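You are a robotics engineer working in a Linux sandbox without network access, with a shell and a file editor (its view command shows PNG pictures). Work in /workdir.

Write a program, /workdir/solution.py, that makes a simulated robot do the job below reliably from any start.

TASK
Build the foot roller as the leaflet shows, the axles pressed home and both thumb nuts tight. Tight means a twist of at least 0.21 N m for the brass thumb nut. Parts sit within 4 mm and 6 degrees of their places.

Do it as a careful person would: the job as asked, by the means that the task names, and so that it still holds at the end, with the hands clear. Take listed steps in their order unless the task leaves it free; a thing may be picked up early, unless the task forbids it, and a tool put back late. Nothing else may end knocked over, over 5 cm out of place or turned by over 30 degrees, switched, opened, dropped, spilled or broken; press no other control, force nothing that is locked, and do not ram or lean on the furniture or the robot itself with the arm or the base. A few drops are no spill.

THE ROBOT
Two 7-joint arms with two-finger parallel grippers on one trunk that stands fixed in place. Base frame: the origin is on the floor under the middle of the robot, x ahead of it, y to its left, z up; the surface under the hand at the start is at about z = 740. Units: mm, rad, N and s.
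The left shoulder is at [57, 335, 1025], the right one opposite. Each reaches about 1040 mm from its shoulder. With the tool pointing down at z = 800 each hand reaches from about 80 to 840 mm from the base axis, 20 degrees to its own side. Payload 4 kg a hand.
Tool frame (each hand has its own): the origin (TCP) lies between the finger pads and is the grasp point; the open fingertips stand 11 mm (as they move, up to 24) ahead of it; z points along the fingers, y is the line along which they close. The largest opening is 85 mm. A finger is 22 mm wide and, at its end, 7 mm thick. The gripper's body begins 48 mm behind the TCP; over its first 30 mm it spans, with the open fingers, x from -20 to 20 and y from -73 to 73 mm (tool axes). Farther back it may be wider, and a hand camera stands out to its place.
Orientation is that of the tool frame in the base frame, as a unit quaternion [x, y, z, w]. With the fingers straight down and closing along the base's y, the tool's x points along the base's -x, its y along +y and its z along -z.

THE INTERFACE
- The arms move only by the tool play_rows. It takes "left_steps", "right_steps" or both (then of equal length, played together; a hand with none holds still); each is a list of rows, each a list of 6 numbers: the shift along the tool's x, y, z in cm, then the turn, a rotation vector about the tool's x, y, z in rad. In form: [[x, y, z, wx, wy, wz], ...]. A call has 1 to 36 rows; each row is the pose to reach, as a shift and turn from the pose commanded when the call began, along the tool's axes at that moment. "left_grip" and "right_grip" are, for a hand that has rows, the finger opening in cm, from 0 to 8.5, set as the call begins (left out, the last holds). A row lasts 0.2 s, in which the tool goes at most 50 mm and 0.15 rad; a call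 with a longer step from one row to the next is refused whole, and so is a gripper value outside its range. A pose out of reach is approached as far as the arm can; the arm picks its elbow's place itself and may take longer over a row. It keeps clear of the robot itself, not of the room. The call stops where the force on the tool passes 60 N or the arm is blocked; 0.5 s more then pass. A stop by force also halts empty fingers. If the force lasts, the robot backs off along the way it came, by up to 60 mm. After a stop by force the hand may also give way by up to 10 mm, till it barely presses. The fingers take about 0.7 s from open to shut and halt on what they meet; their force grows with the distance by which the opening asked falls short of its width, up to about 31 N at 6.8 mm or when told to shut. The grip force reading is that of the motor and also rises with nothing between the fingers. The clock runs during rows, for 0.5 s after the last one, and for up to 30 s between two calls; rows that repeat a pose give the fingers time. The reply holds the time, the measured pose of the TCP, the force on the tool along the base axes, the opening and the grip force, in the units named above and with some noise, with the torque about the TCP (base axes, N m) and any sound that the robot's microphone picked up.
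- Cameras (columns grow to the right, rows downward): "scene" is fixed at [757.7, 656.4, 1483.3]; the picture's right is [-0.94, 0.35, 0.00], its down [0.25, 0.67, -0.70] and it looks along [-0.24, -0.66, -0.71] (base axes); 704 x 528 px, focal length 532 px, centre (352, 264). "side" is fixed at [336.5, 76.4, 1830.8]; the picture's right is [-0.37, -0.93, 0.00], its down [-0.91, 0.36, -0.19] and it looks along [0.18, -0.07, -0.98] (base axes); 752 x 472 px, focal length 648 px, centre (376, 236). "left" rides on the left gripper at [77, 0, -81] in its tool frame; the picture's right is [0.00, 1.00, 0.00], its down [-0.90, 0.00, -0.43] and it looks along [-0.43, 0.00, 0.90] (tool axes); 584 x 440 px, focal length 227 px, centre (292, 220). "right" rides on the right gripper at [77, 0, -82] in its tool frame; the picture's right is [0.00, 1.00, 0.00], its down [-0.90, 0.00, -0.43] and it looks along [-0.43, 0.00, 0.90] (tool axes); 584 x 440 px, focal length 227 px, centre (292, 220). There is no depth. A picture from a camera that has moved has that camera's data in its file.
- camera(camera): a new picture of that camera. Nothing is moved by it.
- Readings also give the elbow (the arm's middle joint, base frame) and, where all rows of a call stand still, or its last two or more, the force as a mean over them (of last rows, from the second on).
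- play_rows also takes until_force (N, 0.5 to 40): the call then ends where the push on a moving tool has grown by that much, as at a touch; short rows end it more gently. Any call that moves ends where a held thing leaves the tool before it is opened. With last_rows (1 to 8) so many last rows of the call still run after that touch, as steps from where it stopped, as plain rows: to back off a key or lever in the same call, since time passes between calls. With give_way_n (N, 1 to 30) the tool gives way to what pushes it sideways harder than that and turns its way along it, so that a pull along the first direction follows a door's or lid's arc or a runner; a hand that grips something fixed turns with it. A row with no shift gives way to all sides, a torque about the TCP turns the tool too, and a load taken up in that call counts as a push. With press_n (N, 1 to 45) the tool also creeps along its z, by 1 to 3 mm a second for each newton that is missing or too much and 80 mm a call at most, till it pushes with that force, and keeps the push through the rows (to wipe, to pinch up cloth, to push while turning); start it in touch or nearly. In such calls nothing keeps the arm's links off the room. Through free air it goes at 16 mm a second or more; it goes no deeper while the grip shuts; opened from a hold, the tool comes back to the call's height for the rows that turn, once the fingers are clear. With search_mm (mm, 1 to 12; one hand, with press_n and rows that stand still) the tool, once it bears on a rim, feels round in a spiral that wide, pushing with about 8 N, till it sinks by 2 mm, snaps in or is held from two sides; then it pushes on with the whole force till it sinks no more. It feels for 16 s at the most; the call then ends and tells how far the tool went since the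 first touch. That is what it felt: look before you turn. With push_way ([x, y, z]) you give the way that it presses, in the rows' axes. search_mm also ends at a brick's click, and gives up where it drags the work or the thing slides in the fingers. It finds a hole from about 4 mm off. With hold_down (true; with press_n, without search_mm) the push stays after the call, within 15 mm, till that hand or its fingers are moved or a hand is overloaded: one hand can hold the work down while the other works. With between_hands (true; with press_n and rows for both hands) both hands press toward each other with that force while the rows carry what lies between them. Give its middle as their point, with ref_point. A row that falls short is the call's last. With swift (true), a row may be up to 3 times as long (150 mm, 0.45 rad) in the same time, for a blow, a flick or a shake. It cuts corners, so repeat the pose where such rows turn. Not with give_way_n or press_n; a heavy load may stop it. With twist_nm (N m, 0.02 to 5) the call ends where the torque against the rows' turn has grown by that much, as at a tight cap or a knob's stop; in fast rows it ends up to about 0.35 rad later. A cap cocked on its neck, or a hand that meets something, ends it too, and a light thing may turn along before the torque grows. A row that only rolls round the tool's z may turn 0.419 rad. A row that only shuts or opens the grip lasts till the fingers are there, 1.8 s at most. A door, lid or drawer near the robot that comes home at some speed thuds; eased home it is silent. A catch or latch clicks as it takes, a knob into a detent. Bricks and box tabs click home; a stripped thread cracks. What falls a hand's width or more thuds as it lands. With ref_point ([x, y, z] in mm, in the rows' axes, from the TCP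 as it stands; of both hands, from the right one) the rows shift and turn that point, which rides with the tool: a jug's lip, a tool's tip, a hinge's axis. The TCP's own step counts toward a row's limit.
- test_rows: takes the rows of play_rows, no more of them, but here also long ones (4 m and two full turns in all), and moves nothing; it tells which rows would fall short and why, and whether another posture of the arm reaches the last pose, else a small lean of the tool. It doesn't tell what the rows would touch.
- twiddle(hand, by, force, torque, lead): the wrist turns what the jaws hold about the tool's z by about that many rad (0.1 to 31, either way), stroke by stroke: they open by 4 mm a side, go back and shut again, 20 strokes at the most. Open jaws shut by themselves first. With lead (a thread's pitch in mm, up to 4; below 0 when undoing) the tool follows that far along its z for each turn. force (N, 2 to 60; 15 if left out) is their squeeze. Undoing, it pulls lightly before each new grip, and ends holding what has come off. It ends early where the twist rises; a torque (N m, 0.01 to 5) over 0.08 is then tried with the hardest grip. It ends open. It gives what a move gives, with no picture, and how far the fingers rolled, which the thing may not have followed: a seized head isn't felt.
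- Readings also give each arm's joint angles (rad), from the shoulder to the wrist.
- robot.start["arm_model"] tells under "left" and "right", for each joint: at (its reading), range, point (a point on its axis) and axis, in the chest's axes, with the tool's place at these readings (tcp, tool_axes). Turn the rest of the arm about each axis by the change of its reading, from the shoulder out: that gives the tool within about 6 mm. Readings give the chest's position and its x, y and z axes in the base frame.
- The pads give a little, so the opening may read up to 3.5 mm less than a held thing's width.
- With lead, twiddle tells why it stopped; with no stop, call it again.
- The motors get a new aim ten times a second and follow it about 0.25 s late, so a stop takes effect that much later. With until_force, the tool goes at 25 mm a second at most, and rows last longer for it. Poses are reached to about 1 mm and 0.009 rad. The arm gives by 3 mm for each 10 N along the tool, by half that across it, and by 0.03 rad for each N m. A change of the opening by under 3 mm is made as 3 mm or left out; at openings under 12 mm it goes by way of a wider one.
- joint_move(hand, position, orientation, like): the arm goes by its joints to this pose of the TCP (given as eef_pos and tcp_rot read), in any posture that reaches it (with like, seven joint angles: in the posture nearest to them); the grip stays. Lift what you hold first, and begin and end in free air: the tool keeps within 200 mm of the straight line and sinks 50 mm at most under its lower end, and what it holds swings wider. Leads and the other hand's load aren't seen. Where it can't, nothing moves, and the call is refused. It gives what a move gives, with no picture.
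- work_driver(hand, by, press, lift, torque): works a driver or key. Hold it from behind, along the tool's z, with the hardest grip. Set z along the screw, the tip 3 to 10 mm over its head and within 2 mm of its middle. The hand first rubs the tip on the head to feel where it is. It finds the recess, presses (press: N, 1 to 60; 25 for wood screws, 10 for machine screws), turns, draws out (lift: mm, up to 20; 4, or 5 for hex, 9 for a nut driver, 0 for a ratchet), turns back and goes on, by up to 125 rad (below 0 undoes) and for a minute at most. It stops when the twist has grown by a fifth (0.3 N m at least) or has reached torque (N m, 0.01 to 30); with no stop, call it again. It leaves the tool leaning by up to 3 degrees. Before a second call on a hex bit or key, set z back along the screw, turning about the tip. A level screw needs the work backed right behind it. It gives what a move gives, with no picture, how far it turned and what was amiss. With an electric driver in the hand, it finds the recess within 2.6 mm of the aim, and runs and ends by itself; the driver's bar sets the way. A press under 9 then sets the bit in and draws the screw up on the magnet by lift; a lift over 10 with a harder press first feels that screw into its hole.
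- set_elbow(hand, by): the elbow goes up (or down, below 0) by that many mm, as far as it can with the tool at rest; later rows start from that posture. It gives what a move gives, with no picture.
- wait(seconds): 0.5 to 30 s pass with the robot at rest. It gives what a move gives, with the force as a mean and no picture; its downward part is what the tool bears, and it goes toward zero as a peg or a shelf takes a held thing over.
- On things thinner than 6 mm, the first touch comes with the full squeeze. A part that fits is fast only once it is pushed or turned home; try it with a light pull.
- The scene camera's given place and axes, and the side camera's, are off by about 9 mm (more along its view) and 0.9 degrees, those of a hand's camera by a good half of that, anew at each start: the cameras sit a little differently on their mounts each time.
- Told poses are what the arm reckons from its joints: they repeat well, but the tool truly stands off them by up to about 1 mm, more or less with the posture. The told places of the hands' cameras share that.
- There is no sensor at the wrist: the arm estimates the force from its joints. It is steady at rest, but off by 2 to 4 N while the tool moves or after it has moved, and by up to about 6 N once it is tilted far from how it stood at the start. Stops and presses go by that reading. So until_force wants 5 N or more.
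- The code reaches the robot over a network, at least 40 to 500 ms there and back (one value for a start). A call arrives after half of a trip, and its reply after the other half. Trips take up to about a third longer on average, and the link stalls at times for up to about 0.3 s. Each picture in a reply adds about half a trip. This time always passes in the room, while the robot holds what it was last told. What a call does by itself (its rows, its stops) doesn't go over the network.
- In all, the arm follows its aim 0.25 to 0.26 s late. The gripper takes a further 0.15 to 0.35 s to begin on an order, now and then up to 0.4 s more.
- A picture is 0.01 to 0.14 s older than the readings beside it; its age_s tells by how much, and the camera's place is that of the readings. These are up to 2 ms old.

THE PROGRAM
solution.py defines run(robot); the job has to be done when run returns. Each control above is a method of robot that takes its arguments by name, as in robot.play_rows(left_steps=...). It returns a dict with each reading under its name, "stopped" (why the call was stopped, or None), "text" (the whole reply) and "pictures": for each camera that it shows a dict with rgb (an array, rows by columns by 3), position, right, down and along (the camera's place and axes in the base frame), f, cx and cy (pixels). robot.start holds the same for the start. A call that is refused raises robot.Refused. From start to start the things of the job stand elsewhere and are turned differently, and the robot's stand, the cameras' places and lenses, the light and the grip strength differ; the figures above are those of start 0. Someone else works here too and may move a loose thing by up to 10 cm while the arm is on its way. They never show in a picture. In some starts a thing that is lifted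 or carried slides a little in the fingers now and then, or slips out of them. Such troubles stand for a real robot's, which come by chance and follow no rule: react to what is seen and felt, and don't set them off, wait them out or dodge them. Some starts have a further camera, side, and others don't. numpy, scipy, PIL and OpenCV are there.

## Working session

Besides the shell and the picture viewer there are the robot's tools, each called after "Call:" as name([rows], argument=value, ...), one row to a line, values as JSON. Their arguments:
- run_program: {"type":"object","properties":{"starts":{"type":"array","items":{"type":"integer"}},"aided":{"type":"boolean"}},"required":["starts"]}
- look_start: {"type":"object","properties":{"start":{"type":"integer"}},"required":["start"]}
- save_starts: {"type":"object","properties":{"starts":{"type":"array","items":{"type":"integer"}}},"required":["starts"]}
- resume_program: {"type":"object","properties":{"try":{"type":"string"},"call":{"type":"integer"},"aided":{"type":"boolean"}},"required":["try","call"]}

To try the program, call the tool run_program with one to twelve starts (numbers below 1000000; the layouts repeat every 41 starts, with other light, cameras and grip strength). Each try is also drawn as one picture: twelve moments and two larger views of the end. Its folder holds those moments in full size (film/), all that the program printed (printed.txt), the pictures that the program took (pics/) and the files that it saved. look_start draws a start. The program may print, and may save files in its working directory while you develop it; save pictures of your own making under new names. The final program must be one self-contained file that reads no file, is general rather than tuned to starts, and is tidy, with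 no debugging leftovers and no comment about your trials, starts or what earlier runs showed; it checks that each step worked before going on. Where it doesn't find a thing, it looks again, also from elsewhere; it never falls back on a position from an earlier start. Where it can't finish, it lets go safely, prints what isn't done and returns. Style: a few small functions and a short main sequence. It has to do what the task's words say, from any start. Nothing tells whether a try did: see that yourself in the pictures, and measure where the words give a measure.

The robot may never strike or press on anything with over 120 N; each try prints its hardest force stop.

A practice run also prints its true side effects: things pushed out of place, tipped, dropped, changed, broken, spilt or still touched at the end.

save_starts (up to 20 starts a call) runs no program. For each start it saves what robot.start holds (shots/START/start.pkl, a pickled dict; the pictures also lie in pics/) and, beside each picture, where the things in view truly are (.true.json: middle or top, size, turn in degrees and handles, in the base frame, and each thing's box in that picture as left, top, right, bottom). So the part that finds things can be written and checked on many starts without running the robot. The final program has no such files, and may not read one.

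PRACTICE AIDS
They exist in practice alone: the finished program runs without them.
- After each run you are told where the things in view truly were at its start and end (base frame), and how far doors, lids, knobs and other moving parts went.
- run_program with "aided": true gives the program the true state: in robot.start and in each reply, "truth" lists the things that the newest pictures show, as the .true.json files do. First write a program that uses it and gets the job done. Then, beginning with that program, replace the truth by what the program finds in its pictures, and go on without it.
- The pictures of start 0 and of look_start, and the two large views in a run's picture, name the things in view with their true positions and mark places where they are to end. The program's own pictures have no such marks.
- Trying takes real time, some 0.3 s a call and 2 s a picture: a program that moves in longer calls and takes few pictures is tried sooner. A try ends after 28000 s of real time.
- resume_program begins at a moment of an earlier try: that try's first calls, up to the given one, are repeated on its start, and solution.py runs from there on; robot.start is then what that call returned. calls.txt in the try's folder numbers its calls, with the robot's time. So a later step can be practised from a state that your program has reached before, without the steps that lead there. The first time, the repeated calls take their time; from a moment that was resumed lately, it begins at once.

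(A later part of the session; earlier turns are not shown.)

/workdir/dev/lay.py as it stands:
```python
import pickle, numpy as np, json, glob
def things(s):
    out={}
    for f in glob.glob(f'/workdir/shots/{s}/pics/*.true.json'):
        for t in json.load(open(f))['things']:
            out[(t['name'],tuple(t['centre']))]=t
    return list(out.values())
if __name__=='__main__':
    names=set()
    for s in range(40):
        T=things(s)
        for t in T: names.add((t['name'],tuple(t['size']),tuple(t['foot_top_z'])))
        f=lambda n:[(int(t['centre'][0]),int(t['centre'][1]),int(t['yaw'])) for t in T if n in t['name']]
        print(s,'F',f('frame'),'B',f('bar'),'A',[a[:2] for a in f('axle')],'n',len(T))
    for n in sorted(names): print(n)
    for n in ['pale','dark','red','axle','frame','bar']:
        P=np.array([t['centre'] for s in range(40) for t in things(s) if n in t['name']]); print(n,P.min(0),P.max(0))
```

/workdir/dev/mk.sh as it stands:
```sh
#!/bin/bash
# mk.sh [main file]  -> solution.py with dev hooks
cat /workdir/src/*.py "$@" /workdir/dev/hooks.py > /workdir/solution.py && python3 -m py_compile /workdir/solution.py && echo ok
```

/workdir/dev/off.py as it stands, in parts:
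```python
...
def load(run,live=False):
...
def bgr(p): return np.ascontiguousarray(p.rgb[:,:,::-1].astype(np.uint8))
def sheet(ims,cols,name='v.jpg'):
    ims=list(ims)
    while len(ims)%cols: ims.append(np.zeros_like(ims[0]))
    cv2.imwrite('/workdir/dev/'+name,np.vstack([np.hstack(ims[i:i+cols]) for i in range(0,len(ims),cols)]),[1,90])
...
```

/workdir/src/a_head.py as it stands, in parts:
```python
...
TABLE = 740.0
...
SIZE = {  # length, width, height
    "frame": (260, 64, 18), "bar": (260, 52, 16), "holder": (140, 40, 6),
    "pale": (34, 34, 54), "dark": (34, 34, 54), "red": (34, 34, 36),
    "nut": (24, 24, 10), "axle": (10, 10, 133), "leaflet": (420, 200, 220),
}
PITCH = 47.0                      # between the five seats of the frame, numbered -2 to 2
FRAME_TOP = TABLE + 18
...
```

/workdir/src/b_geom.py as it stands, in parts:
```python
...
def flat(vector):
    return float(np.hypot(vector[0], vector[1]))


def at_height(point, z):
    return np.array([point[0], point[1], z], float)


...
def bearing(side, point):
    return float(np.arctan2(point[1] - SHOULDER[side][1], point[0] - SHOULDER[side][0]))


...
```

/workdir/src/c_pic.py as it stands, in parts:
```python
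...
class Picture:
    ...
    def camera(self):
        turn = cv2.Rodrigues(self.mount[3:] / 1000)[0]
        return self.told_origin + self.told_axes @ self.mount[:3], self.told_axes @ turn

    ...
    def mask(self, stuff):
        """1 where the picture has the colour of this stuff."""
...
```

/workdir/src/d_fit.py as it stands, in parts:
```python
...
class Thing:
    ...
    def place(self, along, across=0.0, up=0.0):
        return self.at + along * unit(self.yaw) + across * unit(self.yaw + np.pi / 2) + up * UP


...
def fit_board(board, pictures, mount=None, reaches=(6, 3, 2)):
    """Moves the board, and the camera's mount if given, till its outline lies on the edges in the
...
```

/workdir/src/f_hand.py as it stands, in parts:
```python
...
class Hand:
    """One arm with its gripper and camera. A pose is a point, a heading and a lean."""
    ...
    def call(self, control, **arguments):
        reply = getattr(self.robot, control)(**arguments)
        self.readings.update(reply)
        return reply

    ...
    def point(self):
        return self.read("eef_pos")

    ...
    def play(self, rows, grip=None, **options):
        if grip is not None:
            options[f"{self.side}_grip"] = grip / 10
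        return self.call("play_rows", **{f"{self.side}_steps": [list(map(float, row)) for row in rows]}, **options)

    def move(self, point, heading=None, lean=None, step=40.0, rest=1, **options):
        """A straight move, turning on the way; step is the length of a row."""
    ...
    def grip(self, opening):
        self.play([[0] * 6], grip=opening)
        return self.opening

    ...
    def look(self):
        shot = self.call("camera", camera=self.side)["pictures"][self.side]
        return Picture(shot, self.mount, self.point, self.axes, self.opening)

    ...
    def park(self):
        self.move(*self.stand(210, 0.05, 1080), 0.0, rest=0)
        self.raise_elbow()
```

```bash
cd /workdir && sed -n 8,200p runs/008_start0/log.txt | cut -c1-260 | grep -v look | sed -e "s/'push_way': \[[^]]*\]//" | cut -c1-200
```

```text
8 t21.0 r raise_elbow/park {'by': 200} p[266.5, -345.0, 1079.8] h-0.050 l-0.002 F[1.9, 0.4, -1.3] T[-0.15, 0.35, 0.01] o85.3 g0.1 {'right hand out of reach, approached as far as the arm can': 'row 1'}
9 t24.4 r  {'right_grip': 3.0} p[590.8, -323.9, 1000.5] h0.022 l-0.000 F[1.2, -1.9, 0.8] T[0.06, 0.11, 0.1] o30.4 g0.0 {}
10 t27.0 r  {} p[591.6, -320.6, 929.8] h0.022 l-0.000 F[1.4, 0.6, 0.5] T[-0.42, 0.16, 0.08] o30.4 g0.1 {}
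12 t29.6 r  {} p[590.9, -322.0, 867.5] h0.024 l0.004 F[0.7, 0.0, -0.1] T[0.06, 0.06, 0.07] o30.4 g0.2 {}
14 t31.8 r grip {'right_grip': 0.0} p[590.9, -322.1, 867.5] h0.024 l0.004 F[0.7, -0.2, 0.0] T[0.04, 0.06, 0.08] o9.9 g30.9 {}
16 t35.0 r  {} p[591.0, -322.1, 898.1] h0.024 l-0.006 F[1.4, -0.1, -0.8] T[-0.24, 0.2, -0.06] o9.9 g31.0 {}
17 t37.1 r  {} p[591.0, -322.1, 1033.1] h0.026 l-0.002 F[2.0, -0.4, 0.2] T[-0.1, 0.34, 0.11] o9.9 g30.5 {}
19 t40.7 r  {} p[486.2, 0.7, 1032.8] h1.277 l0.002 F[1.4, -0.3, 0.9] T[-0.04, 0.17, 0.11] o9.9 g30.7 {}
20 t42.8 r  {} p[487.3, 0.9, 895.0] h1.274 l-0.000 F[1.8, -0.2, 0.8] T[-0.14, 0.26, -0.1] o9.9 g31.2 {}
22 t44.9 r  {} p[486.2, 1.3, 884.5] h1.274 l-0.000 F[1.6, 0.4, 0.5] T[-0.17, 0.32, 0.01] o9.9 g30.5 {}
24 t48.5 r  {'until_force': 6} p[487.1, 1.1, 868.8] h1.274 l-0.000 F[2.4, -0.6, 1.3] T[-0.06, 0.33, 0.11] o9.6 g30.6 {'stopped': "stopped in row 11 (right hand): the force on the tool changed by as mu
25 t51.5 r _run_code {'press_n': 10, } p[488.0, 2.1, 868.4] h1.274 l0.001 F[0.8, -1.8, 10.6] T[-0.01, 0.31, 0.08] o9.6 g30.9 {}
26 t54.3 r _run_code {'press_n': 20, } p[487.4, 1.5, 868.0] h1.274 l0.003 F[-2.7, -6.2, 20.5] T[0.03, 0.31, 0.03] o9.6 g30.8 {'heard': 'snap'}
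27 t57.2 r _run_code {'press_n': 30, } p[488.1, 3.4, 850.0] h1.275 l0.009 F[-0.5, -0.7, 24.7] T[-0.28, 0.46, -0.01] o9.6 g30.2 {}
28 t60.1 r _run_code {'press_n': 45, } p[488.1, 3.5, 830.3] h1.274 l0.009 F[-5.6, -5.5, 43.9] T[-0.49, 0.53, 0.06] o9.6 g30.8 {}
30 t62.7 r grip {'right_grip': 3.0} p[489.1, 3.9, 831.0] h1.275 l0.010 F[1.6, 0.4, 3.6] T[-0.35, 0.39, 0.15] o30.4 g0.0 {}
31 t64.6 r  {} p[487.8, 1.6, 904.0] h1.274 l0.002 F[2.0, 0.0, -0.2] T[-0.2, 0.3, 0.05] o30.4 g0.0 {}
33 t66.7 r  {} p[488.1, 1.6, 1000.3] h1.274 l0.002 F[1.6, -0.3, -0.8] T[-0.18, 0.32, 0.13] o30.4 g0.0 {}
34 t69.9 r  {'right_grip': 3.0} p[584.0, -373.4, 998.5] h-0.070 l-0.006 F[0.6, -0.6, 0.6] T[-0.1, 0.18, -0.1] o30.4 g0.0 {}
35 t71.5 r  {} p[585.2, -370.6, 930.1] h-0.074 l0.000 F[1.8, -1.5, 1.2] T[0.11, 0.24, 0.26] o30.4 g0.0 {}
37 t74.2 r  {} p[585.3, -371.9, 859.5] h-0.072 l0.000 F[1.5, 0.1, 0.3] T[-0.08, 0.34, 0.17] o30.4 g0.1 {}
39 t76.5 r grip {'right_grip': 0.0} p[585.3, -371.9, 859.8] h-0.064 l0.000 F[2.1, 0.1, 0.8] T[-0.09, 0.43, 0.11] o9.9 g31.2 {}
41 t79.8 r  {} p[585.1, -372.4, 890.4] h-0.072 l0.000 F[0.8, -0.4, -0.8] T[-0.27, 0.25, 0.11] o9.9 g30.7 {}
42 t81.9 r  {} p[584.1, -372.1, 1024.6] h-0.074 l0.002 F[2.5, 0.8, 0.2] T[-0.12, 0.5, 0.08] o9.9 g30.9 {}
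44 t85.5 r  {} p[500.1, 45.3, 1023.0] h1.277 l-0.008 F[0.2, -1.2, 1.1] T[-0.05, 0.11, 0.05] o9.9 g31.4 {}
45 t87.6 r  {} p[500.2, 46.2, 887.5] h1.270 l0.003 F[1.0, 0.4, 0.7] T[-0.24, 0.27, 0.24] o9.9 g30.4 {}
47 t89.7 r  {} p[502.3, 48.5, 876.2] h1.277 l0.003 F[0.1, -2.8, 0.1] T[0.17, 0.08, 0.2] o9.9 g30.7 {}
49 t93.4 r  {'until_force': 6} p[502.0, 48.4, 861.2] h1.277 l0.003 F[1.7, -0.5, 2.4] T[-0.04, 0.36, 0.03] o9.9 g30.7 {'stopped': "stopped in row 11 (right hand): the force on the tool changed by as mu
50 t110.9 r _run_code {'press_n': 15, 'search_mm': 4} p[501.5, 49.0, 859.8] h1.273 l0.002 F[2.2, -1.1, 7.4] T[-0.22, 0.0, -0.01] o9.6 g30.9 {'the right tool went since the first touch': [-0.9, 0.3, -1
51 t113.8 r _run_code {'press_n': 10, } p[501.6, 49.2, 859.7] h1.273 l0.002 F[2.0, -1.3, 10.1] T[-0.26, 0.03, 0.0] o9.6 g30.8 {}
52 t116.6 r _run_code {'press_n': 20, } p[501.9, 48.4, 858.8] h1.270 l0.004 F[-0.4, -2.6, 20.3] T[-0.44, 0.07, 0.12] o9.6 g30.8 {'heard': 'snap'
53 t119.5 r _run_code {'press_n': 30, } p[502.7, 49.6, 833.6] h1.273 l0.010 F[4.1, -1.8, 16.9] T[-0.11, 0.49, 0.22] o9.6 g30.7 {}
54 t122.4 r _run_code {'press_n': 45, } p[502.9, 50.0, 830.6] h1.270 l0.008 F[-2.1, -7.5, 45.4] T[-0.71, 0.93, 0.17] o9.6 g30.9 {}
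56 t125.6 r grip {'right_grip': 3.0} p[503.1, 49.7, 831.1] h1.270 l0.010 F[1.3, 0.3, 0.9] T[-0.43, 0.2, 0.15] o30.4 g0.0 {}
57 t127.6 r  {} p[500.0, 49.5, 899.9] h1.280 l0.003 F[2.3, -0.6, 0.9] T[0.06, 0.39, 0.22] o30.4 g0.0 {}
59 t129.6 r  {} p[500.3, 49.8, 1000.2] h1.277 l0.002 F[2.7, -1.3, -0.6] T[0.06, 0.44, 0.15] o30.4 g0.0 {}
60 t133.7 r  {'right_grip': 3.0} p[577.8, -420.0, 1000.3] h-0.164 l0.298 F[0.4, 0.8, -0.7] T[-0.32, 0.29, -0.09] o30.4 g0.1 {}
61 t136.1 r  {} p[577.9, -422.4, 930.0] h-0.167 l0.299 F[1.3, 1.1, 0.3] T[-0.42, 0.51, 0.02] o30.4 g0.0 {}
63 t138.7 r  {} p[578.0, -420.9, 864.9] h-0.166 l0.300 F[2.3, -0.3, 0.0] T[-0.21, 0.42, 0.2] o30.4 g0.1 {}
65 t141.1 r grip {'right_grip': 0.0} p[578.1, -421.1, 865.2] h-0.166 l0.300 F[2.2, -0.6, 0.1] T[-0.23, 0.42, 0.18] o9.9 g31.0 {}
67 t144.1 r  {} p[577.4, -420.8, 895.1] h-0.166 l0.300 F[0.3, 1.1, -0.5] T[-0.4, 0.13, 0.06] o9.9 g30.7 {}
68 t146.2 r  {} p[578.1, -420.9, 1030.5] h-0.155 l0.296 F[-1.5, 0.1, -1.8] T[-0.16, -0.15, -0.22] o9.9 g30.9 {}
70 t149.8 r  {} p[474.2, -42.7, 1029.0] h0.610 l0.305 F[2.1, 1.8, 1.4] T[-0.51, 0.37, 0.14] o9.9 g30.6 {}
71 t151.9 r  {} p[473.8, -45.2, 892.5] h0.610 l0.303 F[-0.3, 0.8, -0.6] T[-0.23, 0.04, -0.03] o9.9 g30.6 {}
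73 t154.0 r  {} p[473.2, -43.5, 881.0] h0.611 l0.297 F[1.6, 1.4, 0.3] T[-0.36, 0.25, 0.05] o9.9 g31.1 {}
75 t157.5 r  {'until_force': 6} p[473.5, -43.8, 866.4] h0.612 l0.293 F[-0.5, 0.4, 2.4] T[-0.26, 0.02, -0.02] o9.9 g30.7 {'stopped': "stopped in row 10 (right hand): the force on the tool changed by as
76 t160.4 r _run_code {'press_n': 10, } p[474.5, -43.3, 866.3] h0.604 l0.300 F[1.9, -0.2, 11.2] T[-0.27, 0.63, 0.01] o9.9 g30.6 {}
77 t163.2 r _run_code {'press_n': 20, } p[473.9, -43.4, 865.3] h0.604 l0.303 F[-4.3, -1.8, 20.1] T[-0.41, 0.19, -0.1] o9.9 g31.0 {'heard': 'snap'}
78 t166.1 r _run_code {'press_n': 30, } p[475.3, -42.4, 850.3] h0.604 l0.309 F[-1.5, -2.5, 27.6] T[-0.5, 0.56, 0.14] o9.9 g30.4 {}
79 t169.1 r _run_code {'press_n': 45, } p[476.8, -41.5, 829.4] h0.606 l0.314 F[-3.3, -4.2, 43.8] T[-0.64, 0.59, 0.22] o9.9 g30.6 {}
81 t171.9 r grip {'right_grip': 3.0} p[477.7, -41.5, 830.2] h0.605 l0.319 F[0.5, -0.5, 2.2] T[-0.26, 0.1, -0.01] o30.4 g0.1 {}
82 t173.9 r  {} p[474.6, -42.6, 905.1] h0.606 l0.301 F[-0.3, 1.6, 0.5] T[-0.48, 0.18, -0.06] o30.4 g0.1 {}
84 t176.1 r  {} p[474.5, -42.7, 1000.3] h0.606 l0.301 F[-0.8, 0.4, 0.9] T[-0.17, -0.07, -0.04] o30.4 g0.1 {}
85 t179.0 r park {} p[266.7, -345.2, 1081.5] h-0.050 l0.006 F[1.6, 1.2, 0.4] T[-0.29, 0.43, 0.08] o30.4 g0.0 {}
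```

```bash
cd /workdir && python3 -c "
import sys; sys.path.insert(0,'dev')
from off import *
P,m=load('008_start0')
print(len(P))
sheet([bgr(P[i]) for i in (0,2,3,4,5,7,12,19,21)],3)
"
```

```text
24
```

View /workdir/dev/v.jpg

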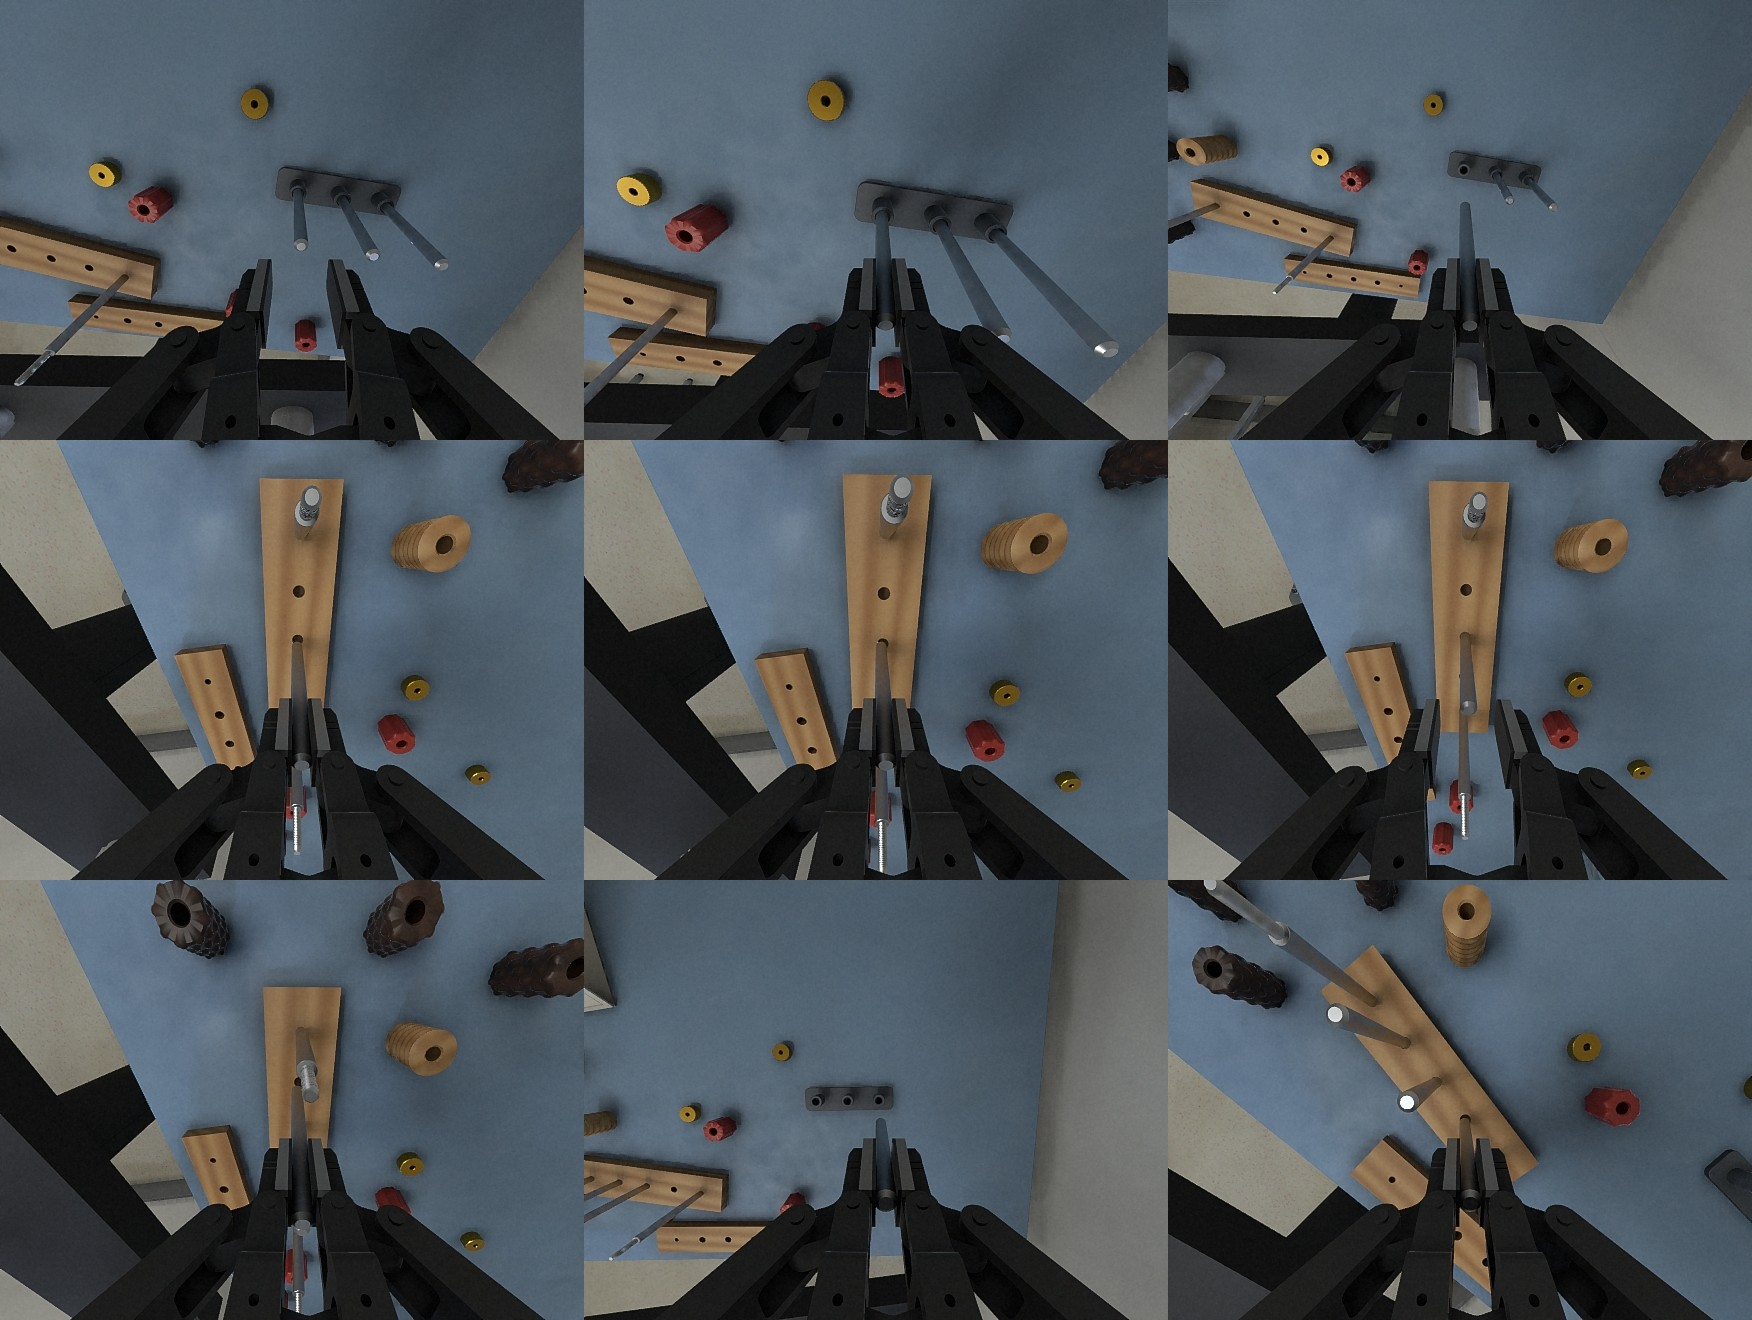

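```bash
cd /workdir && cat > dev/e7.py <<'E'
import json
def run(robot):
    readings=dict(robot.start)
    L,R=[Hand(robot,s,readings) for s in('left','right')]
    frame=Thing('frame',np.array([488,2,740.]),np.radians(73))
    jobs=[('pale',(609,52),-2,0),('pale',(502,328),2,0),('pale',(673,326),-2,0),('pale',(609,229),2,0),
      ('dark',(466,186),-1,0),('dark',(513,254),1,0),('dark',(701,84),-1,0),('dark',(603,145),1,0),
      ('red',(569,-152),0,0),('red',(348,-344),0,0),('red',(411,-243),0,0)]
    stack={s:FRAME_TOP for s in range(-2,3)}
    for i,(kind,p,seat,lean) in enumerate(jobs):
        h=R if kind=='red' else L
        if i==8: L.park()
        H=SIZE[kind][2]; over=(0,5,-8,8)[i%4]
        hd=bearing(h.side,p)
        if i==10: hd=frame.yaw
        h.move(at_height(p,965),hd,lean,grip=55,rest=0)
        h.move(at_height(p,890),hd,lean,rest=2); h.look()
        h.move(at_height(p,TABLE+H+over),hd,lean,rest=2,step=20)
        h.grip(0); h.look()
        h.move(at_height(p,912+H+over),hd,lean,rest=2)
        s=frame.place(seat*PITCH); hd=frame.yaw-(np.pi if h is L else 0)
        top=895 if abs(seat)==2 else 879
        h.move(at_height(s,912+H+over),hd,lean,rest=0)
        h.move(at_height(s,top+6+H+over),hd,lean,rest=2); h.look()
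        z=max(stack[seat]+H+over+2, 895-45)
        if i in(1,4): z=top-45+H+over
        h.move(at_height(s,z),hd,lean,step=5,rest=0,until_force=8)
        h.grip(46)
        h.move(at_height(h.point,930),rest=1); h.look()
        print(i,kind,'slide',round(z-over-H-stack[seat]),[ (t['centre'],t['tilt']) for t in readings['truth'] if kind in t['name'] and flat(np.array(t['centre'])-s)<20])
        stack[seat]+=H
        h.move(at_height(h.point,965),rest=0)
    R.park()
E
dev/mk.sh dev/e7.py; tail -3 runs/008_start0/calls.txt | cut -c1-200
```

```text
ok
83 174.3 s camera
84 176.1 s play_rows
85 179.0 s play_rows
```

Call:
resume_program(try="008_start0", call=85, aided=true)

```text
start 0: the program ran to its end; ended at 486 s after 167 calls; force stops 0; side effects: none; picture: runs/009_start0/film.png
truly, at the start (base frame, mm): foot roller frame middle [487.0, 1.0, 817.0], turned -107.0 degrees; wooden side bar middle [363.0, -111.0, 748.0], turned 81.0 degrees; pale ribbed roller middle [609.0, 52.0, 767.0], turned -127.0 degrees; pale ribbed roller middle [502.0, 328.0, 767.0], turned 54.0 degrees; pale ribbed roller middle [673.0, 326.0, 767.0], turned 53.0 degrees; pale ribbed roller middle [609.0, 229.0, 767.0], turned -156.0 degrees; dark knobbed roller middle [466.0, 186.0, 767.0], turned 87.0 degrees; dark knobbed roller middle [513.0, 254.0, 767.0], turned -154.0 degrees; dark knobbed roller middle [701.0, 84.0, 767.0], turned -153.0 degrees; dark knobbed roller middle [603.0, 145.0, 767.0], turned 145.0 degrees; red fluted roller middle [569.0, -152.0, 758.0], turned -162.0 degrees; red fluted roller middle [348.0, -344.0, 758.0], turned -153.0 degrees; red fluted roller middle [411.0, -243.0, 758.0], turned -20.0 degrees; steel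 axle middle [591.0, -322.0, 812.0], turned 172.0 degrees; steel axle middle [585.0, -372.0, 812.0], turned 172.0 degrees; steel axle middle [578.0, -421.0, 812.0], turned 172.0 degrees
truly, at the end (base frame, mm): foot roller frame middle [488.0, 2.0, 817.0], turned -107.0 degrees; wooden side bar middle [363.0, -111.0, 748.0], turned 81.0 degrees; pale ribbed roller middle [580.0, -14.0, 767.0], turned -127.0 degrees; pale ribbed roller middle [515.0, 92.0, 785.0], turned -50.0 degrees; pale ribbed roller middle [461.0, -88.0, 785.0], turned -54.0 degrees; pale ribbed roller middle [515.0, 92.0, 839.0], turned 109.0 degrees; dark knobbed roller middle [475.0, -43.0, 785.0], turned 8.0 degrees; dark knobbed roller middle [501.0, 47.0, 785.0], turned 107.0 degrees; dark knobbed roller middle [474.0, -43.0, 839.0], turned 120.0 degrees; dark knobbed roller middle [502.0, 47.0, 839.0], turned 58.0 degrees; red fluted roller middle [488.0, 2.0, 776.0], turned -98.0 degrees; red fluted roller middle [488.0, 2.0, 812.0], turned -68.0 degrees; red fluted roller middle [488.0, 2.0, 847.0], turned -22.0 degrees; steel axle middle [488.0, 2.0, 813.0], turned -119.0 degrees; steel axle middle [502.0, 47.0, 813.0], turned -121.0 degrees; steel axle middle [475.0, -43.0, 813.0], turned -143.0 degrees
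0 pale slide 38 []
1 pale slide 92 [([515.0, 92.0, 785.0], 0)]
2 pale slide 2 [([461.0, -88.0, 785.0], 0)]
3 pale slide 2 [([515.0, 92.0, 785.0], 0), ([515.0, 92.0, 839.0], 0)]
4 dark slide 76 [([475.0, -43.0, 785.0], 0)]
5 dark slide 33 [([501.0, 47.0, 785.0], 0)]
6 dark slide 2 [([475.0, -43.0, 785.0], 0), ([474.0, -43.0, 839.0], 0)]
7 dark slide 2 [([501.0, 47.0, 785.0], 0), ([502.0, 47.0, 839.0], 0)]
8 red slide 56 [([488.0, 2.0, 776.0], 0)]
9 red slide 15 [([488.0, 2.0, 776.0], 0), ([488.0, 2.0, 812.0], 0)]
10 red slide 2 [([488.0, 2.0, 776.0], 0), ([488.0, 2.0, 812.0], 0), ([488.0, 2.0, 847.0], 0)]
```

```bash
cd /workdir && head -24 runs/009_start0/log.txt | cut -c1-160; grep -c . runs/009_start0/log.txt; grep -E "heard|stopped" runs/009_start0/log.txt | cut -c1-250; python3 -c "
import sys; sys.path.insert(0,'dev')
from off import *
P,m=load('009_start0')
print(len(P))
for p in P[:4]: print([t['centre'] for t in p.truth if 'pale' in t['name']])
sheet([bgr(P[i]) for i in (0,1,4,6,7,16,18,32,34)],3)
"
```

```text
1 t182.2 l  {'left_grip': 5.5} p[609.6, 52.1, 964.7] h-0.476 l-0.005 F[-2.4, 0.5, 1.2] T[-0.07, -0.55, -0.07] o55.1 g0.1 {}
2 t184.0 l  {} p[609.4, 52.0, 890.5] h-0.472 l0.006 F[-2.2, 1.9, 0.9] T[-0.09, -0.57, 0.01] o55.1 g0.1 {}
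3 look #0
4 t186.9 l  {} p[608.8, 52.9, 794.2] h-0.474 l0.004 F[-0.7, 1.3, 1.1] T[-0.08, -0.21, 0.01] o55.1 g0.1 {}
5 t189.0 l grip {'left_grip': 0.0} p[609.0, 52.8, 794.6] h-0.474 l0.004 F[-0.7, 1.5, 1.0] T[-0.1, -0.2, 0.01] o0.0 g24.4 {}
6 look #1
7 t191.8 l  {} p[609.1, 50.6, 966.6] h-0.472 l0.000 F[-1.2, 0.2, 1.7] T[0.07, -0.43, -0.07] o0.0 g24.8 {}
8 t195.1 l  {} p[461.2, -88.1, 964.5] h-1.865 l-0.008 F[-1.5, 2.9, -0.1] T[-0.36, -0.35, 0.03] o0.0 g24.5 {}
9 t196.6 l  {} p[460.4, -87.6, 955.3] h-1.865 l0.002 F[-1.6, 1.5, 0.7] T[-0.15, -0.45, 0.01] o0.0 g24.6 {}
10 look #2
11 t200.1 l  {'until_force': 8} p[461.0, -88.1, 918.9] h-1.865 l0.002 F[-2.1, 1.6, 2.3] T[0.0, -0.45, 0.04] o0.0 g24.5 {'stopped': "stopped in row 10 (left hand
12 t202.0 l grip {'left_grip': 4.6} p[460.8, -88.2, 918.9] h-1.872 l0.002 F[-2.2, 2.3, 1.4] T[-0.24, -0.55, 0.12] o46.0 g0.2 {}
13 t203.3 l  {} p[460.9, -88.1, 929.8] h-1.872 l0.001 F[-1.6, 1.6, -0.2] T[-0.11, -0.32, 0.01] o46.0 g0.1 {}
14 look #3
15 t205.0 l  {} p[460.8, -87.0, 965.6] h-1.872 l0.002 F[-1.5, 1.7, 0.9] T[-0.17, -0.49, 0.15] o46.0 g0.1 {}
16 t208.9 l  {'left_grip': 5.5} p[501.1, 328.4, 965.3] h-0.018 l0.002 F[-2.8, 0.7, 0.1] T[0.1, -0.64, 0.0] o54.9 g0.1 {}
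17 t210.6 l  {} p[501.1, 327.2, 889.7] h-0.010 l-0.004 F[-1.8, 1.0, 1.2] T[0.01, -0.32, 0.14] o54.9 g0.2 {}
18 look #4
19 t213.5 l  {} p[502.5, 328.3, 798.8] h-0.020 l0.000 F[-0.9, 0.4, 0.2] T[-0.03, -0.34, -0.01] o54.9 g0.0 {}
20 t215.6 l grip {'left_grip': 0.0} p[502.6, 328.2, 799.1] h-0.020 l0.000 F[-0.9, 0.2, 0.3] T[-0.02, -0.34, -0.01] o35.1 g30.8 {}
21 look #5
22 t218.4 l  {} p[501.6, 328.3, 971.1] h-0.008 l0.000 F[-1.0, 0.2, 0.8] T[0.2, -0.37, -0.08] o35.1 g31.2 {}
23 t222.3 l  {} p[514.9, 91.2, 969.5] h-1.869 l0.000 F[0.8, 0.0, 0.4] T[0.12, -0.05, -0.08] o35.1 g30.5 {}
24 t223.8 l  {} p[515.2, 92.4, 960.8] h-1.867 l0.000 F[1.5, -0.5, 0.4] T[0.14, -0.09, -0.03] o35.1 g30.5 {}
167
11 t200.1 l  {'until_force': 8} p[461.0, -88.1, 918.9] h-1.865 l0.002 F[-2.1, 1.6, 2.3] T[0.0, -0.45, 0.04] o0.0 g24.5 {'stopped': "stopped in row 10 (left hand): the force on the tool changed by as much as was asked; the commanded pose now lies on t
27 t228.9 l grip {'left_grip': 4.6} p[516.0, 91.4, 908.4] h-1.867 l0.000 F[0.1, 0.6, 2.3] T[0.08, -0.21, 0.01] o46.0 g0.0 {'heard': 'thud'}
44
[[609.0, 52.0, 767.0], [502.0, 328.0, 767.0], [673.0, 326.0, 767.0], [609.0, 229.0, 767.0]]
[[580.0, -14.0, 767.0], [502.0, 328.0, 767.0], [673.0, 326.0, 767.0], [609.0, 229.0, 767.0]]
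[[580.0, -14.0, 767.0], [502.0, 328.0, 767.0], [673.0, 326.0, 767.0], [609.0, 229.0, 767.0]]
[[580.0, -14.0, 767.0], [502.0, 328.0, 767.0], [673.0, 326.0, 767.0], [609.0, 229.0, 767.0]]
```

View /workdir/dev/v.jpg

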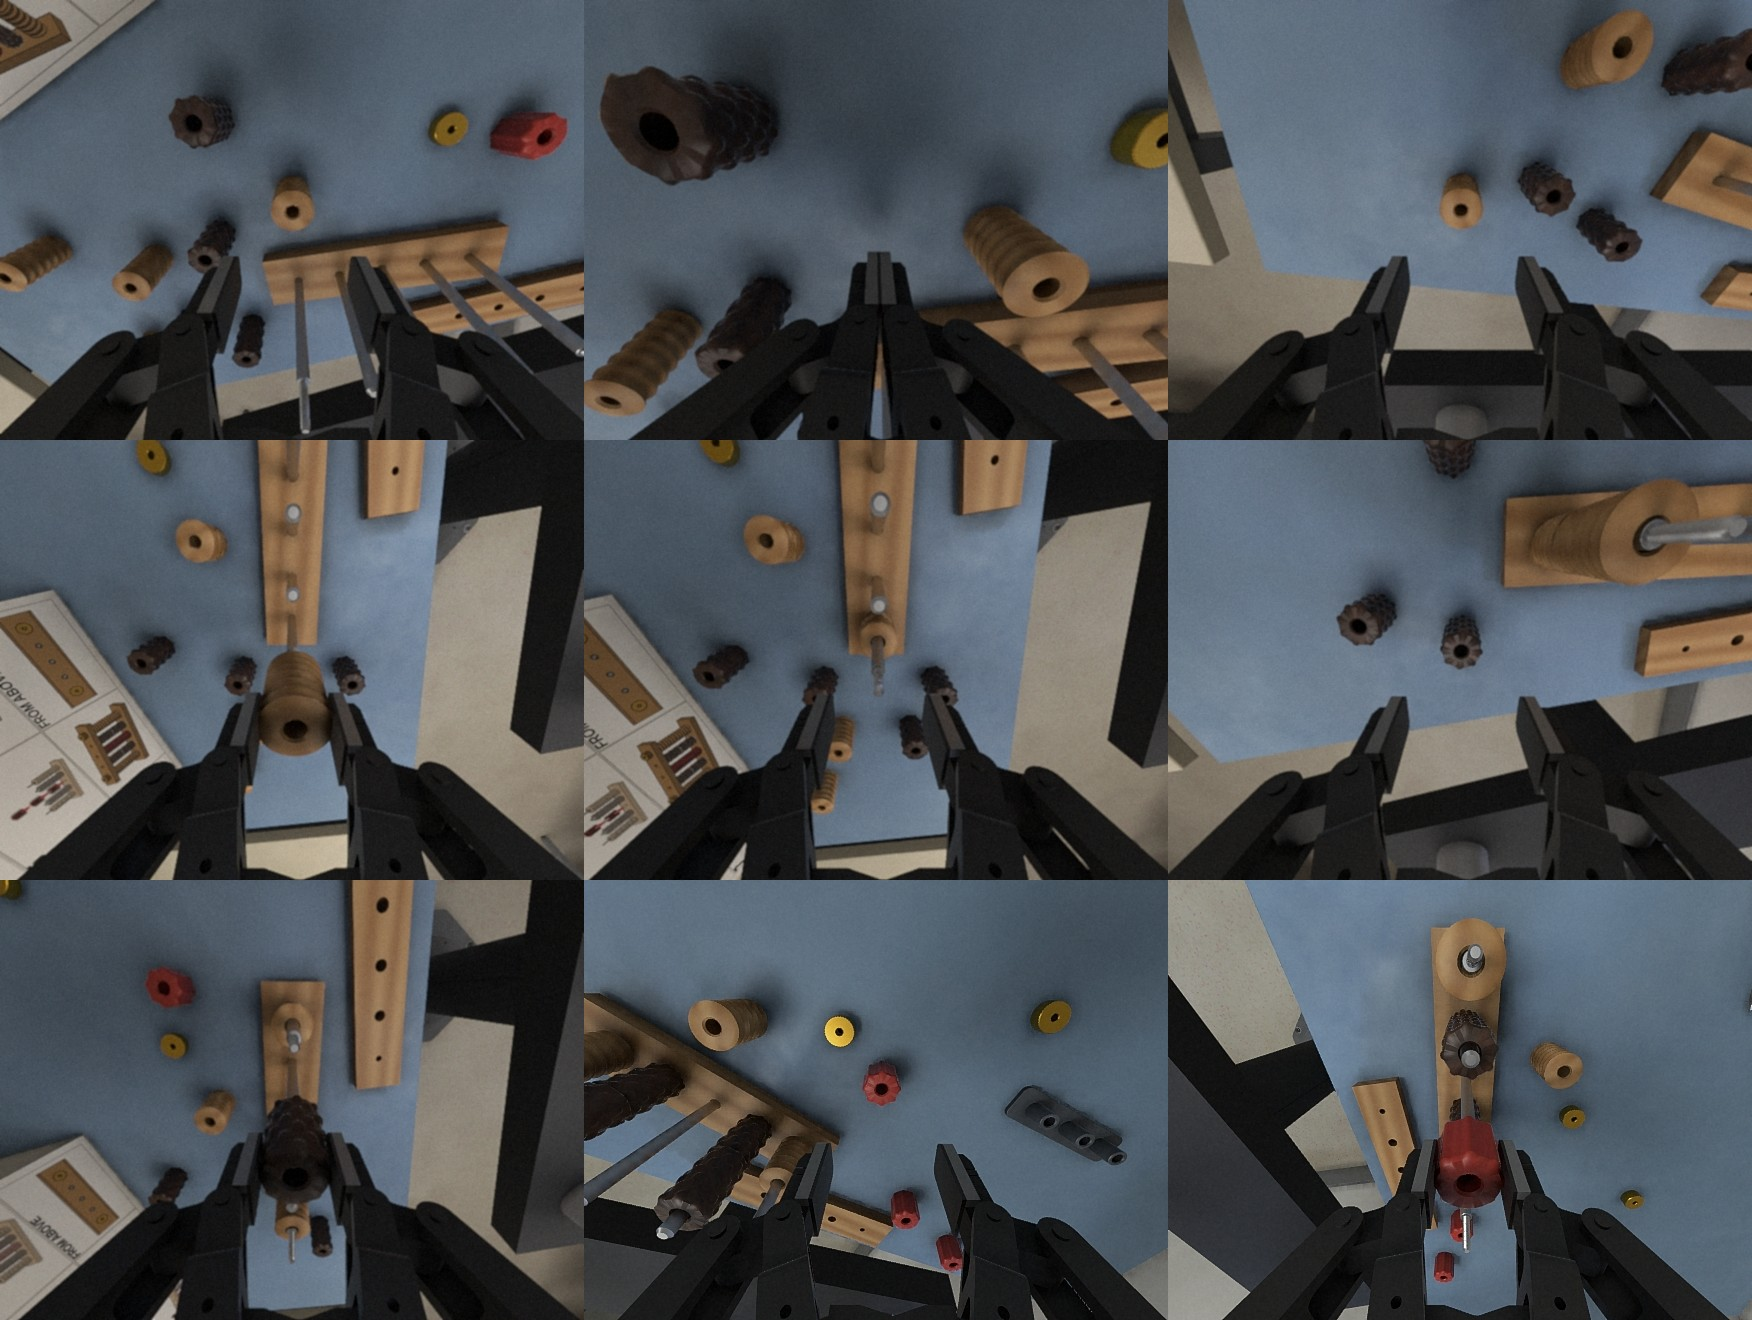

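```bash
cd /workdir && tail -2 runs/009_start0/calls.txt; python3 - <<'E'
import sys; sys.path.insert(0,'dev')
from off import *
P,m=load('009_start0')
P8,_=load('008_start0')
for p in P8: p.mount=m['right']
R=[p for p in P if p.side=='right']
f=Thing('frame',np.array([487,1,740.]),np.radians(73))
for idx in ((0,2,3,4,5),(0,2,3,4,5,7,8,11,12,15,16,19,20,21)):
    m['right'][:]=0
    b=Thing('bar',np.array([363,-111,740.]),np.radians(81))
    pics=[P8[i] for i in idx]
    if len(idx)>6: pics+=R
    g=fit_board(b if len(idx)>6 else f,pics,m['right'],reaches=(16,10,6,3,2,2)); print(m['right'],g.mean(1),b.at,np.degrees(b.yaw),f.at)
for p in R+P8: p.__dict__.pop('open_view',None)
for p in R:
    f=Thing('frame',np.array([488,2,740.]),np.radians(73)); g=fit_board(f,[p]); print(p.index,f.at,np.degrees(f.yaw).round(2),g.mean().round(2))
# nuts
for p in (P8[0],P8[2],R[0],R[1]):
    n,lab,st,c=cv2.connectedComponentsWithStats(p.mask('brass').astype(np.uint8))
    og,ax=p.camera()
    for i in range(1,n):
        if st[i,4]>100:
            d=ax@np.r_[(c[i]-p.middle)/p.focal,1]; print(p.index,og+d*(747-og[2])/d[2],st[i,4])
E
```

```text
251 482.9 s play_rows
252 486.0 s play_rows
[-17.68  -8.35  -0.54  -3.7   11.61 -38.58] [0.7  0.45 0.95 0.63 0.59] [ 363. -111.  740.] 81.0 [478.75   7.59 740.  ]
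[-4.29 -5.07  1.3  -2.56 -4.35 -5.61] [0.16 0.3  0.55 0.39 0.35 0.35 0.15 0.36 0.21 0.21 0.   0.22 0.12 0.13 0.4  0.   0.32 0.39 0.65 0.22 0.32 0.4  0.57 0.29 0.34 0.4 ] [ 363.21 -111.93  740.  ] 81.3142281003971 [478.75   7.59 740.  ]
32 [488.71   0.85 740.  ] 72.92 0.29
33 [488.66   0.72 740.  ] 72.93 0.12
34 [488.39   1.09 740.  ] 72.9 0.39
35 [488.45   0.84 740.  ] 72.87 0.48
36 [488.87   1.35 740.  ] 72.75 0.11
37 [488.   2. 740.] 73.0 0.0
38 [488.7    1.41 740.  ] 72.87 0.42
39 [488.53   0.84 740.  ] 72.88 0.44
40 [488.34   1.26 740.  ] 72.98 0.12
41 [488.   2. 740.] 73.0 0.0
42 [488.55   0.91 740.  ] 72.88 0.35
43 [488.41   0.71 740.  ] 72.87 0.46
0 [ 678.12 -276.51  747.  ] 594
0 [600.96 -99.79 747.  ] 586
2 [ 678.12 -276.04  747.  ] 1082
2 [601.11 -99.65 747.  ] 1009
32 [ 677.9  -276.59  747.  ] 957
32 [600.17 -99.15 747.  ] 762
33 [ 602.1  -106.77  747.  ] 839
33 [598.31 -98.43 747.  ] 147
```

```bash
cd /workdir && cat > dev/e8.py <<'E'
def run(robot):
    readings=dict(robot.start)
    L,h=[Hand(robot,s,readings) for s in('left','right')]
    h.mount[:]=[-4.29,-5.07,1.3,-2.56,-4.35,-5.61]
    frame=Thing('frame',np.array([488.5,1,740.]),np.radians(72.9))
    p=(580,-14); hd=frame.yaw
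    h.move(at_height(p,965),hd,0,grip=50,rest=0)
    h.move(at_height(p,799),hd,0,rest=2,step=20); h.grip(0)
    h.move(at_height(p,970),hd,0,rest=0)
    s=frame.place(-94)
    h.move(at_height(s,960),hd,0,rest=2)
    h.move(at_height(s,874),hd,0,step=5,rest=0,until_force=8); h.grip(46)
    h.move(at_height(s,940),hd,0,rest=0)
    bar=Thing('bar',np.array([363.2,-111.9,740]),np.radians(81.3))
    h.move(at_height(bar.at,940),bar.yaw,0,rest=0,grip=66)
    h.move(at_height(bar.at,850),bar.yaw,0,rest=2); print(fit_board(bar,[h.look()]).mean(),bar)
    h.move(at_height(bar.at,764),bar.yaw,0,rest=2,step=20); h.grip(0); z0=h.point[2]
    h.move(at_height(bar.at,945),bar.yaw,0,rest=0)
    h.move(at_height(frame.at,945),frame.yaw,0,rest=0)
    h.move(at_height(frame.at,925),frame.yaw,0,rest=2)
    for k in range(2):
        pic=h.look()
        held=Thing('bar',at_height(h.point,h.point[2]-z0+740),h.heading)
        print(fit_board(held,[pic],reaches=(10,6,3,2)).mean(),held,fit_board(frame,[pic]).mean(),frame)
        h.move(at_height(h.point+frame.at-held.at,922),h.heading+frame.yaw-held.yaw,0,rest=2)
    h.move(at_height(h.point,885),None,0,step=1,rest=0,until_force=8); h.look()
    h.play([[0]*6]*8,press_n=10)
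    h.grip(64)
    h.move(at_height(h.point,960),rest=1); h.look()
    print([(t['centre'],t['tilt'],t['foot_top_z'],t['yaw']) for t in readings['truth'] if 'bar' in t['name'] or 'frame' in t['name']])
    n=np.array([678.1,-276.3,740]); hd=bearing('right',n)
    h.move(at_height(n,940),hd,0,grip=45,rest=0)
    h.move(at_height(n,800),hd,0,rest=2); h.look()
    h.move(at_height(n,766),hd,0,rest=2,step=10); h.grip(0)
    h.move(at_height(n,940),hd,0,rest=0)
    s=frame.place(-94); hd=bearing('right',s)
    h.move(at_height(s,940),hd,0,rest=0)
    h.move(at_height(s,927),hd,0,rest=2); h.look()
    h.move(at_height(s,905),hd,0,step=1,rest=0,until_force=6); h.look()
    for k in range(4):
        r=h.call('twiddle',hand='right',by=31,lead=1.0,torque=0.3); print({k:v for k,v in r.items() if not k.startswith(('left','right_','chest','pictures','text','truth'))})
        h.look()
        if r['stopped']: break
E
dev/mk.sh dev/e8.py
```

```text
ok
```

Call:
resume_program(try="009_start0", call=252, aided=true)

```text
start 0: the program ran to its end; ended at 585 s after 39 calls; force stops 0; side effects: none; picture: runs/010_start0/film.png
truly, at the start (base frame, mm): foot roller frame middle [487.0, 1.0, 817.0], turned -107.0 degrees; wooden side bar middle [363.0, -111.0, 748.0], turned 81.0 degrees; pale ribbed roller middle [609.0, 52.0, 767.0], turned -127.0 degrees; pale ribbed roller middle [502.0, 328.0, 767.0], turned 54.0 degrees; pale ribbed roller middle [673.0, 326.0, 767.0], turned 53.0 degrees; pale ribbed roller middle [609.0, 229.0, 767.0], turned -156.0 degrees; dark knobbed roller middle [466.0, 186.0, 767.0], turned 87.0 degrees; dark knobbed roller middle [513.0, 254.0, 767.0], turned -154.0 degrees; dark knobbed roller middle [701.0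, 84.0, 767.0], turned -153.0 degrees; dark knobbed roller middle [603.0, 145.0, 767.0], turned 145.0 degrees; red fluted roller middle [569.0, -152.0, 758.0], turned -162.0 degrees; red fluted roller middle [348.0, -344.0, 758.0], turned -153.0 degrees; red fluted roller middle [411.0, -243.0, 758.0], turned -20.0 degrees; steel axle middle [591.0, -322.0, 812.0], turned 172.0 degrees; steel axle middle [585.0, -372.0, 812.0], turned 172.0 degrees; steel axle middle [578.0, -421.0, 812.0], turned 172.0 degrees
truly, at the end (base frame, mm): foot roller frame middle [487.0, -18.0, 817.0], turned -105.0 degrees; wooden side bar middle [589.0, -71.0, 757.0], turned 61.0 degrees; pale ribbed roller middle [462.0, -110.0, 839.0], turned -125.0 degrees; pale ribbed roller middle [511.0, 73.0, 785.0], turned -48.0 degrees; pale ribbed roller middle [462.0, -110.0, 785.0], turned -53.0 degrees; pale ribbed roller middle [511.0, 73.0, 839.0], turned 111.0 degrees; dark knobbed roller middle [475.0, -63.0, 785.0], turned 10.0 degrees; dark knobbed roller middle [499.0, 28.0, 785.0], turned 108.0 degrees; dark knobbed roller middle [474.0, -63.0, 839.0], turned 121.0 degrees; dark knobbed roller middle [499.0, 28.0, 839.0], turned 60.0 degrees; red fluted roller middle [487.0, -18.0, 776.0], turned -96.0 degrees; red fluted roller middle [487.0, -18.0, 812.0], turned -66.0 degrees; red fluted roller middle [487.0, -18.0, 847.0], turned -20.0 degrees; steel axle middle [487.0, -18.0, 813.0], turned -117.0 degrees; steel axle middle [499.0, 27.0, 813.0], turned -119.0 degrees; steel axle middle [475.0, -64.0, 813.0], turned -141.0 degrees
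0.9632352941176471 Thing(kind='bar', at=array([ 363.20779835, -111.63243972,  740.        ]), yaw=np.float64(1.418871485547796))
0.5220588235294118 Thing(kind='bar', at=array([488.16767036,   0.90918098, 901.8       ]), yaw=np.float64(1.2683901800827462)) 0.0625 Thing(kind='frame', at=array([493.8629356 ,  -4.57828525, 740.        ]), yaw=np.float64(1.1758693145129633))
0.4411764705882353 Thing(kind='bar', at=array([494.22221929,  -4.62810496, 898.1       ]), yaw=np.float64(1.17262870091397)) 0.05357142857142857 Thing(kind='frame', at=array([494.71857771,  -9.45167445, 740.        ]), yaw=np.float64(0.9103697675806548))
[([488.0, 2.0, 817.0], 0, [740.0, 895.0], -107.0), ([589.0, -71.0, 757.0], 157, [740.0, 775.0], 61.0)]
{'stopped': 'the grip shut on nothing', 'clock': 584.5, 'heard': 'thud', 'fingers rolled': 3.665, 'strokes': 2}
```

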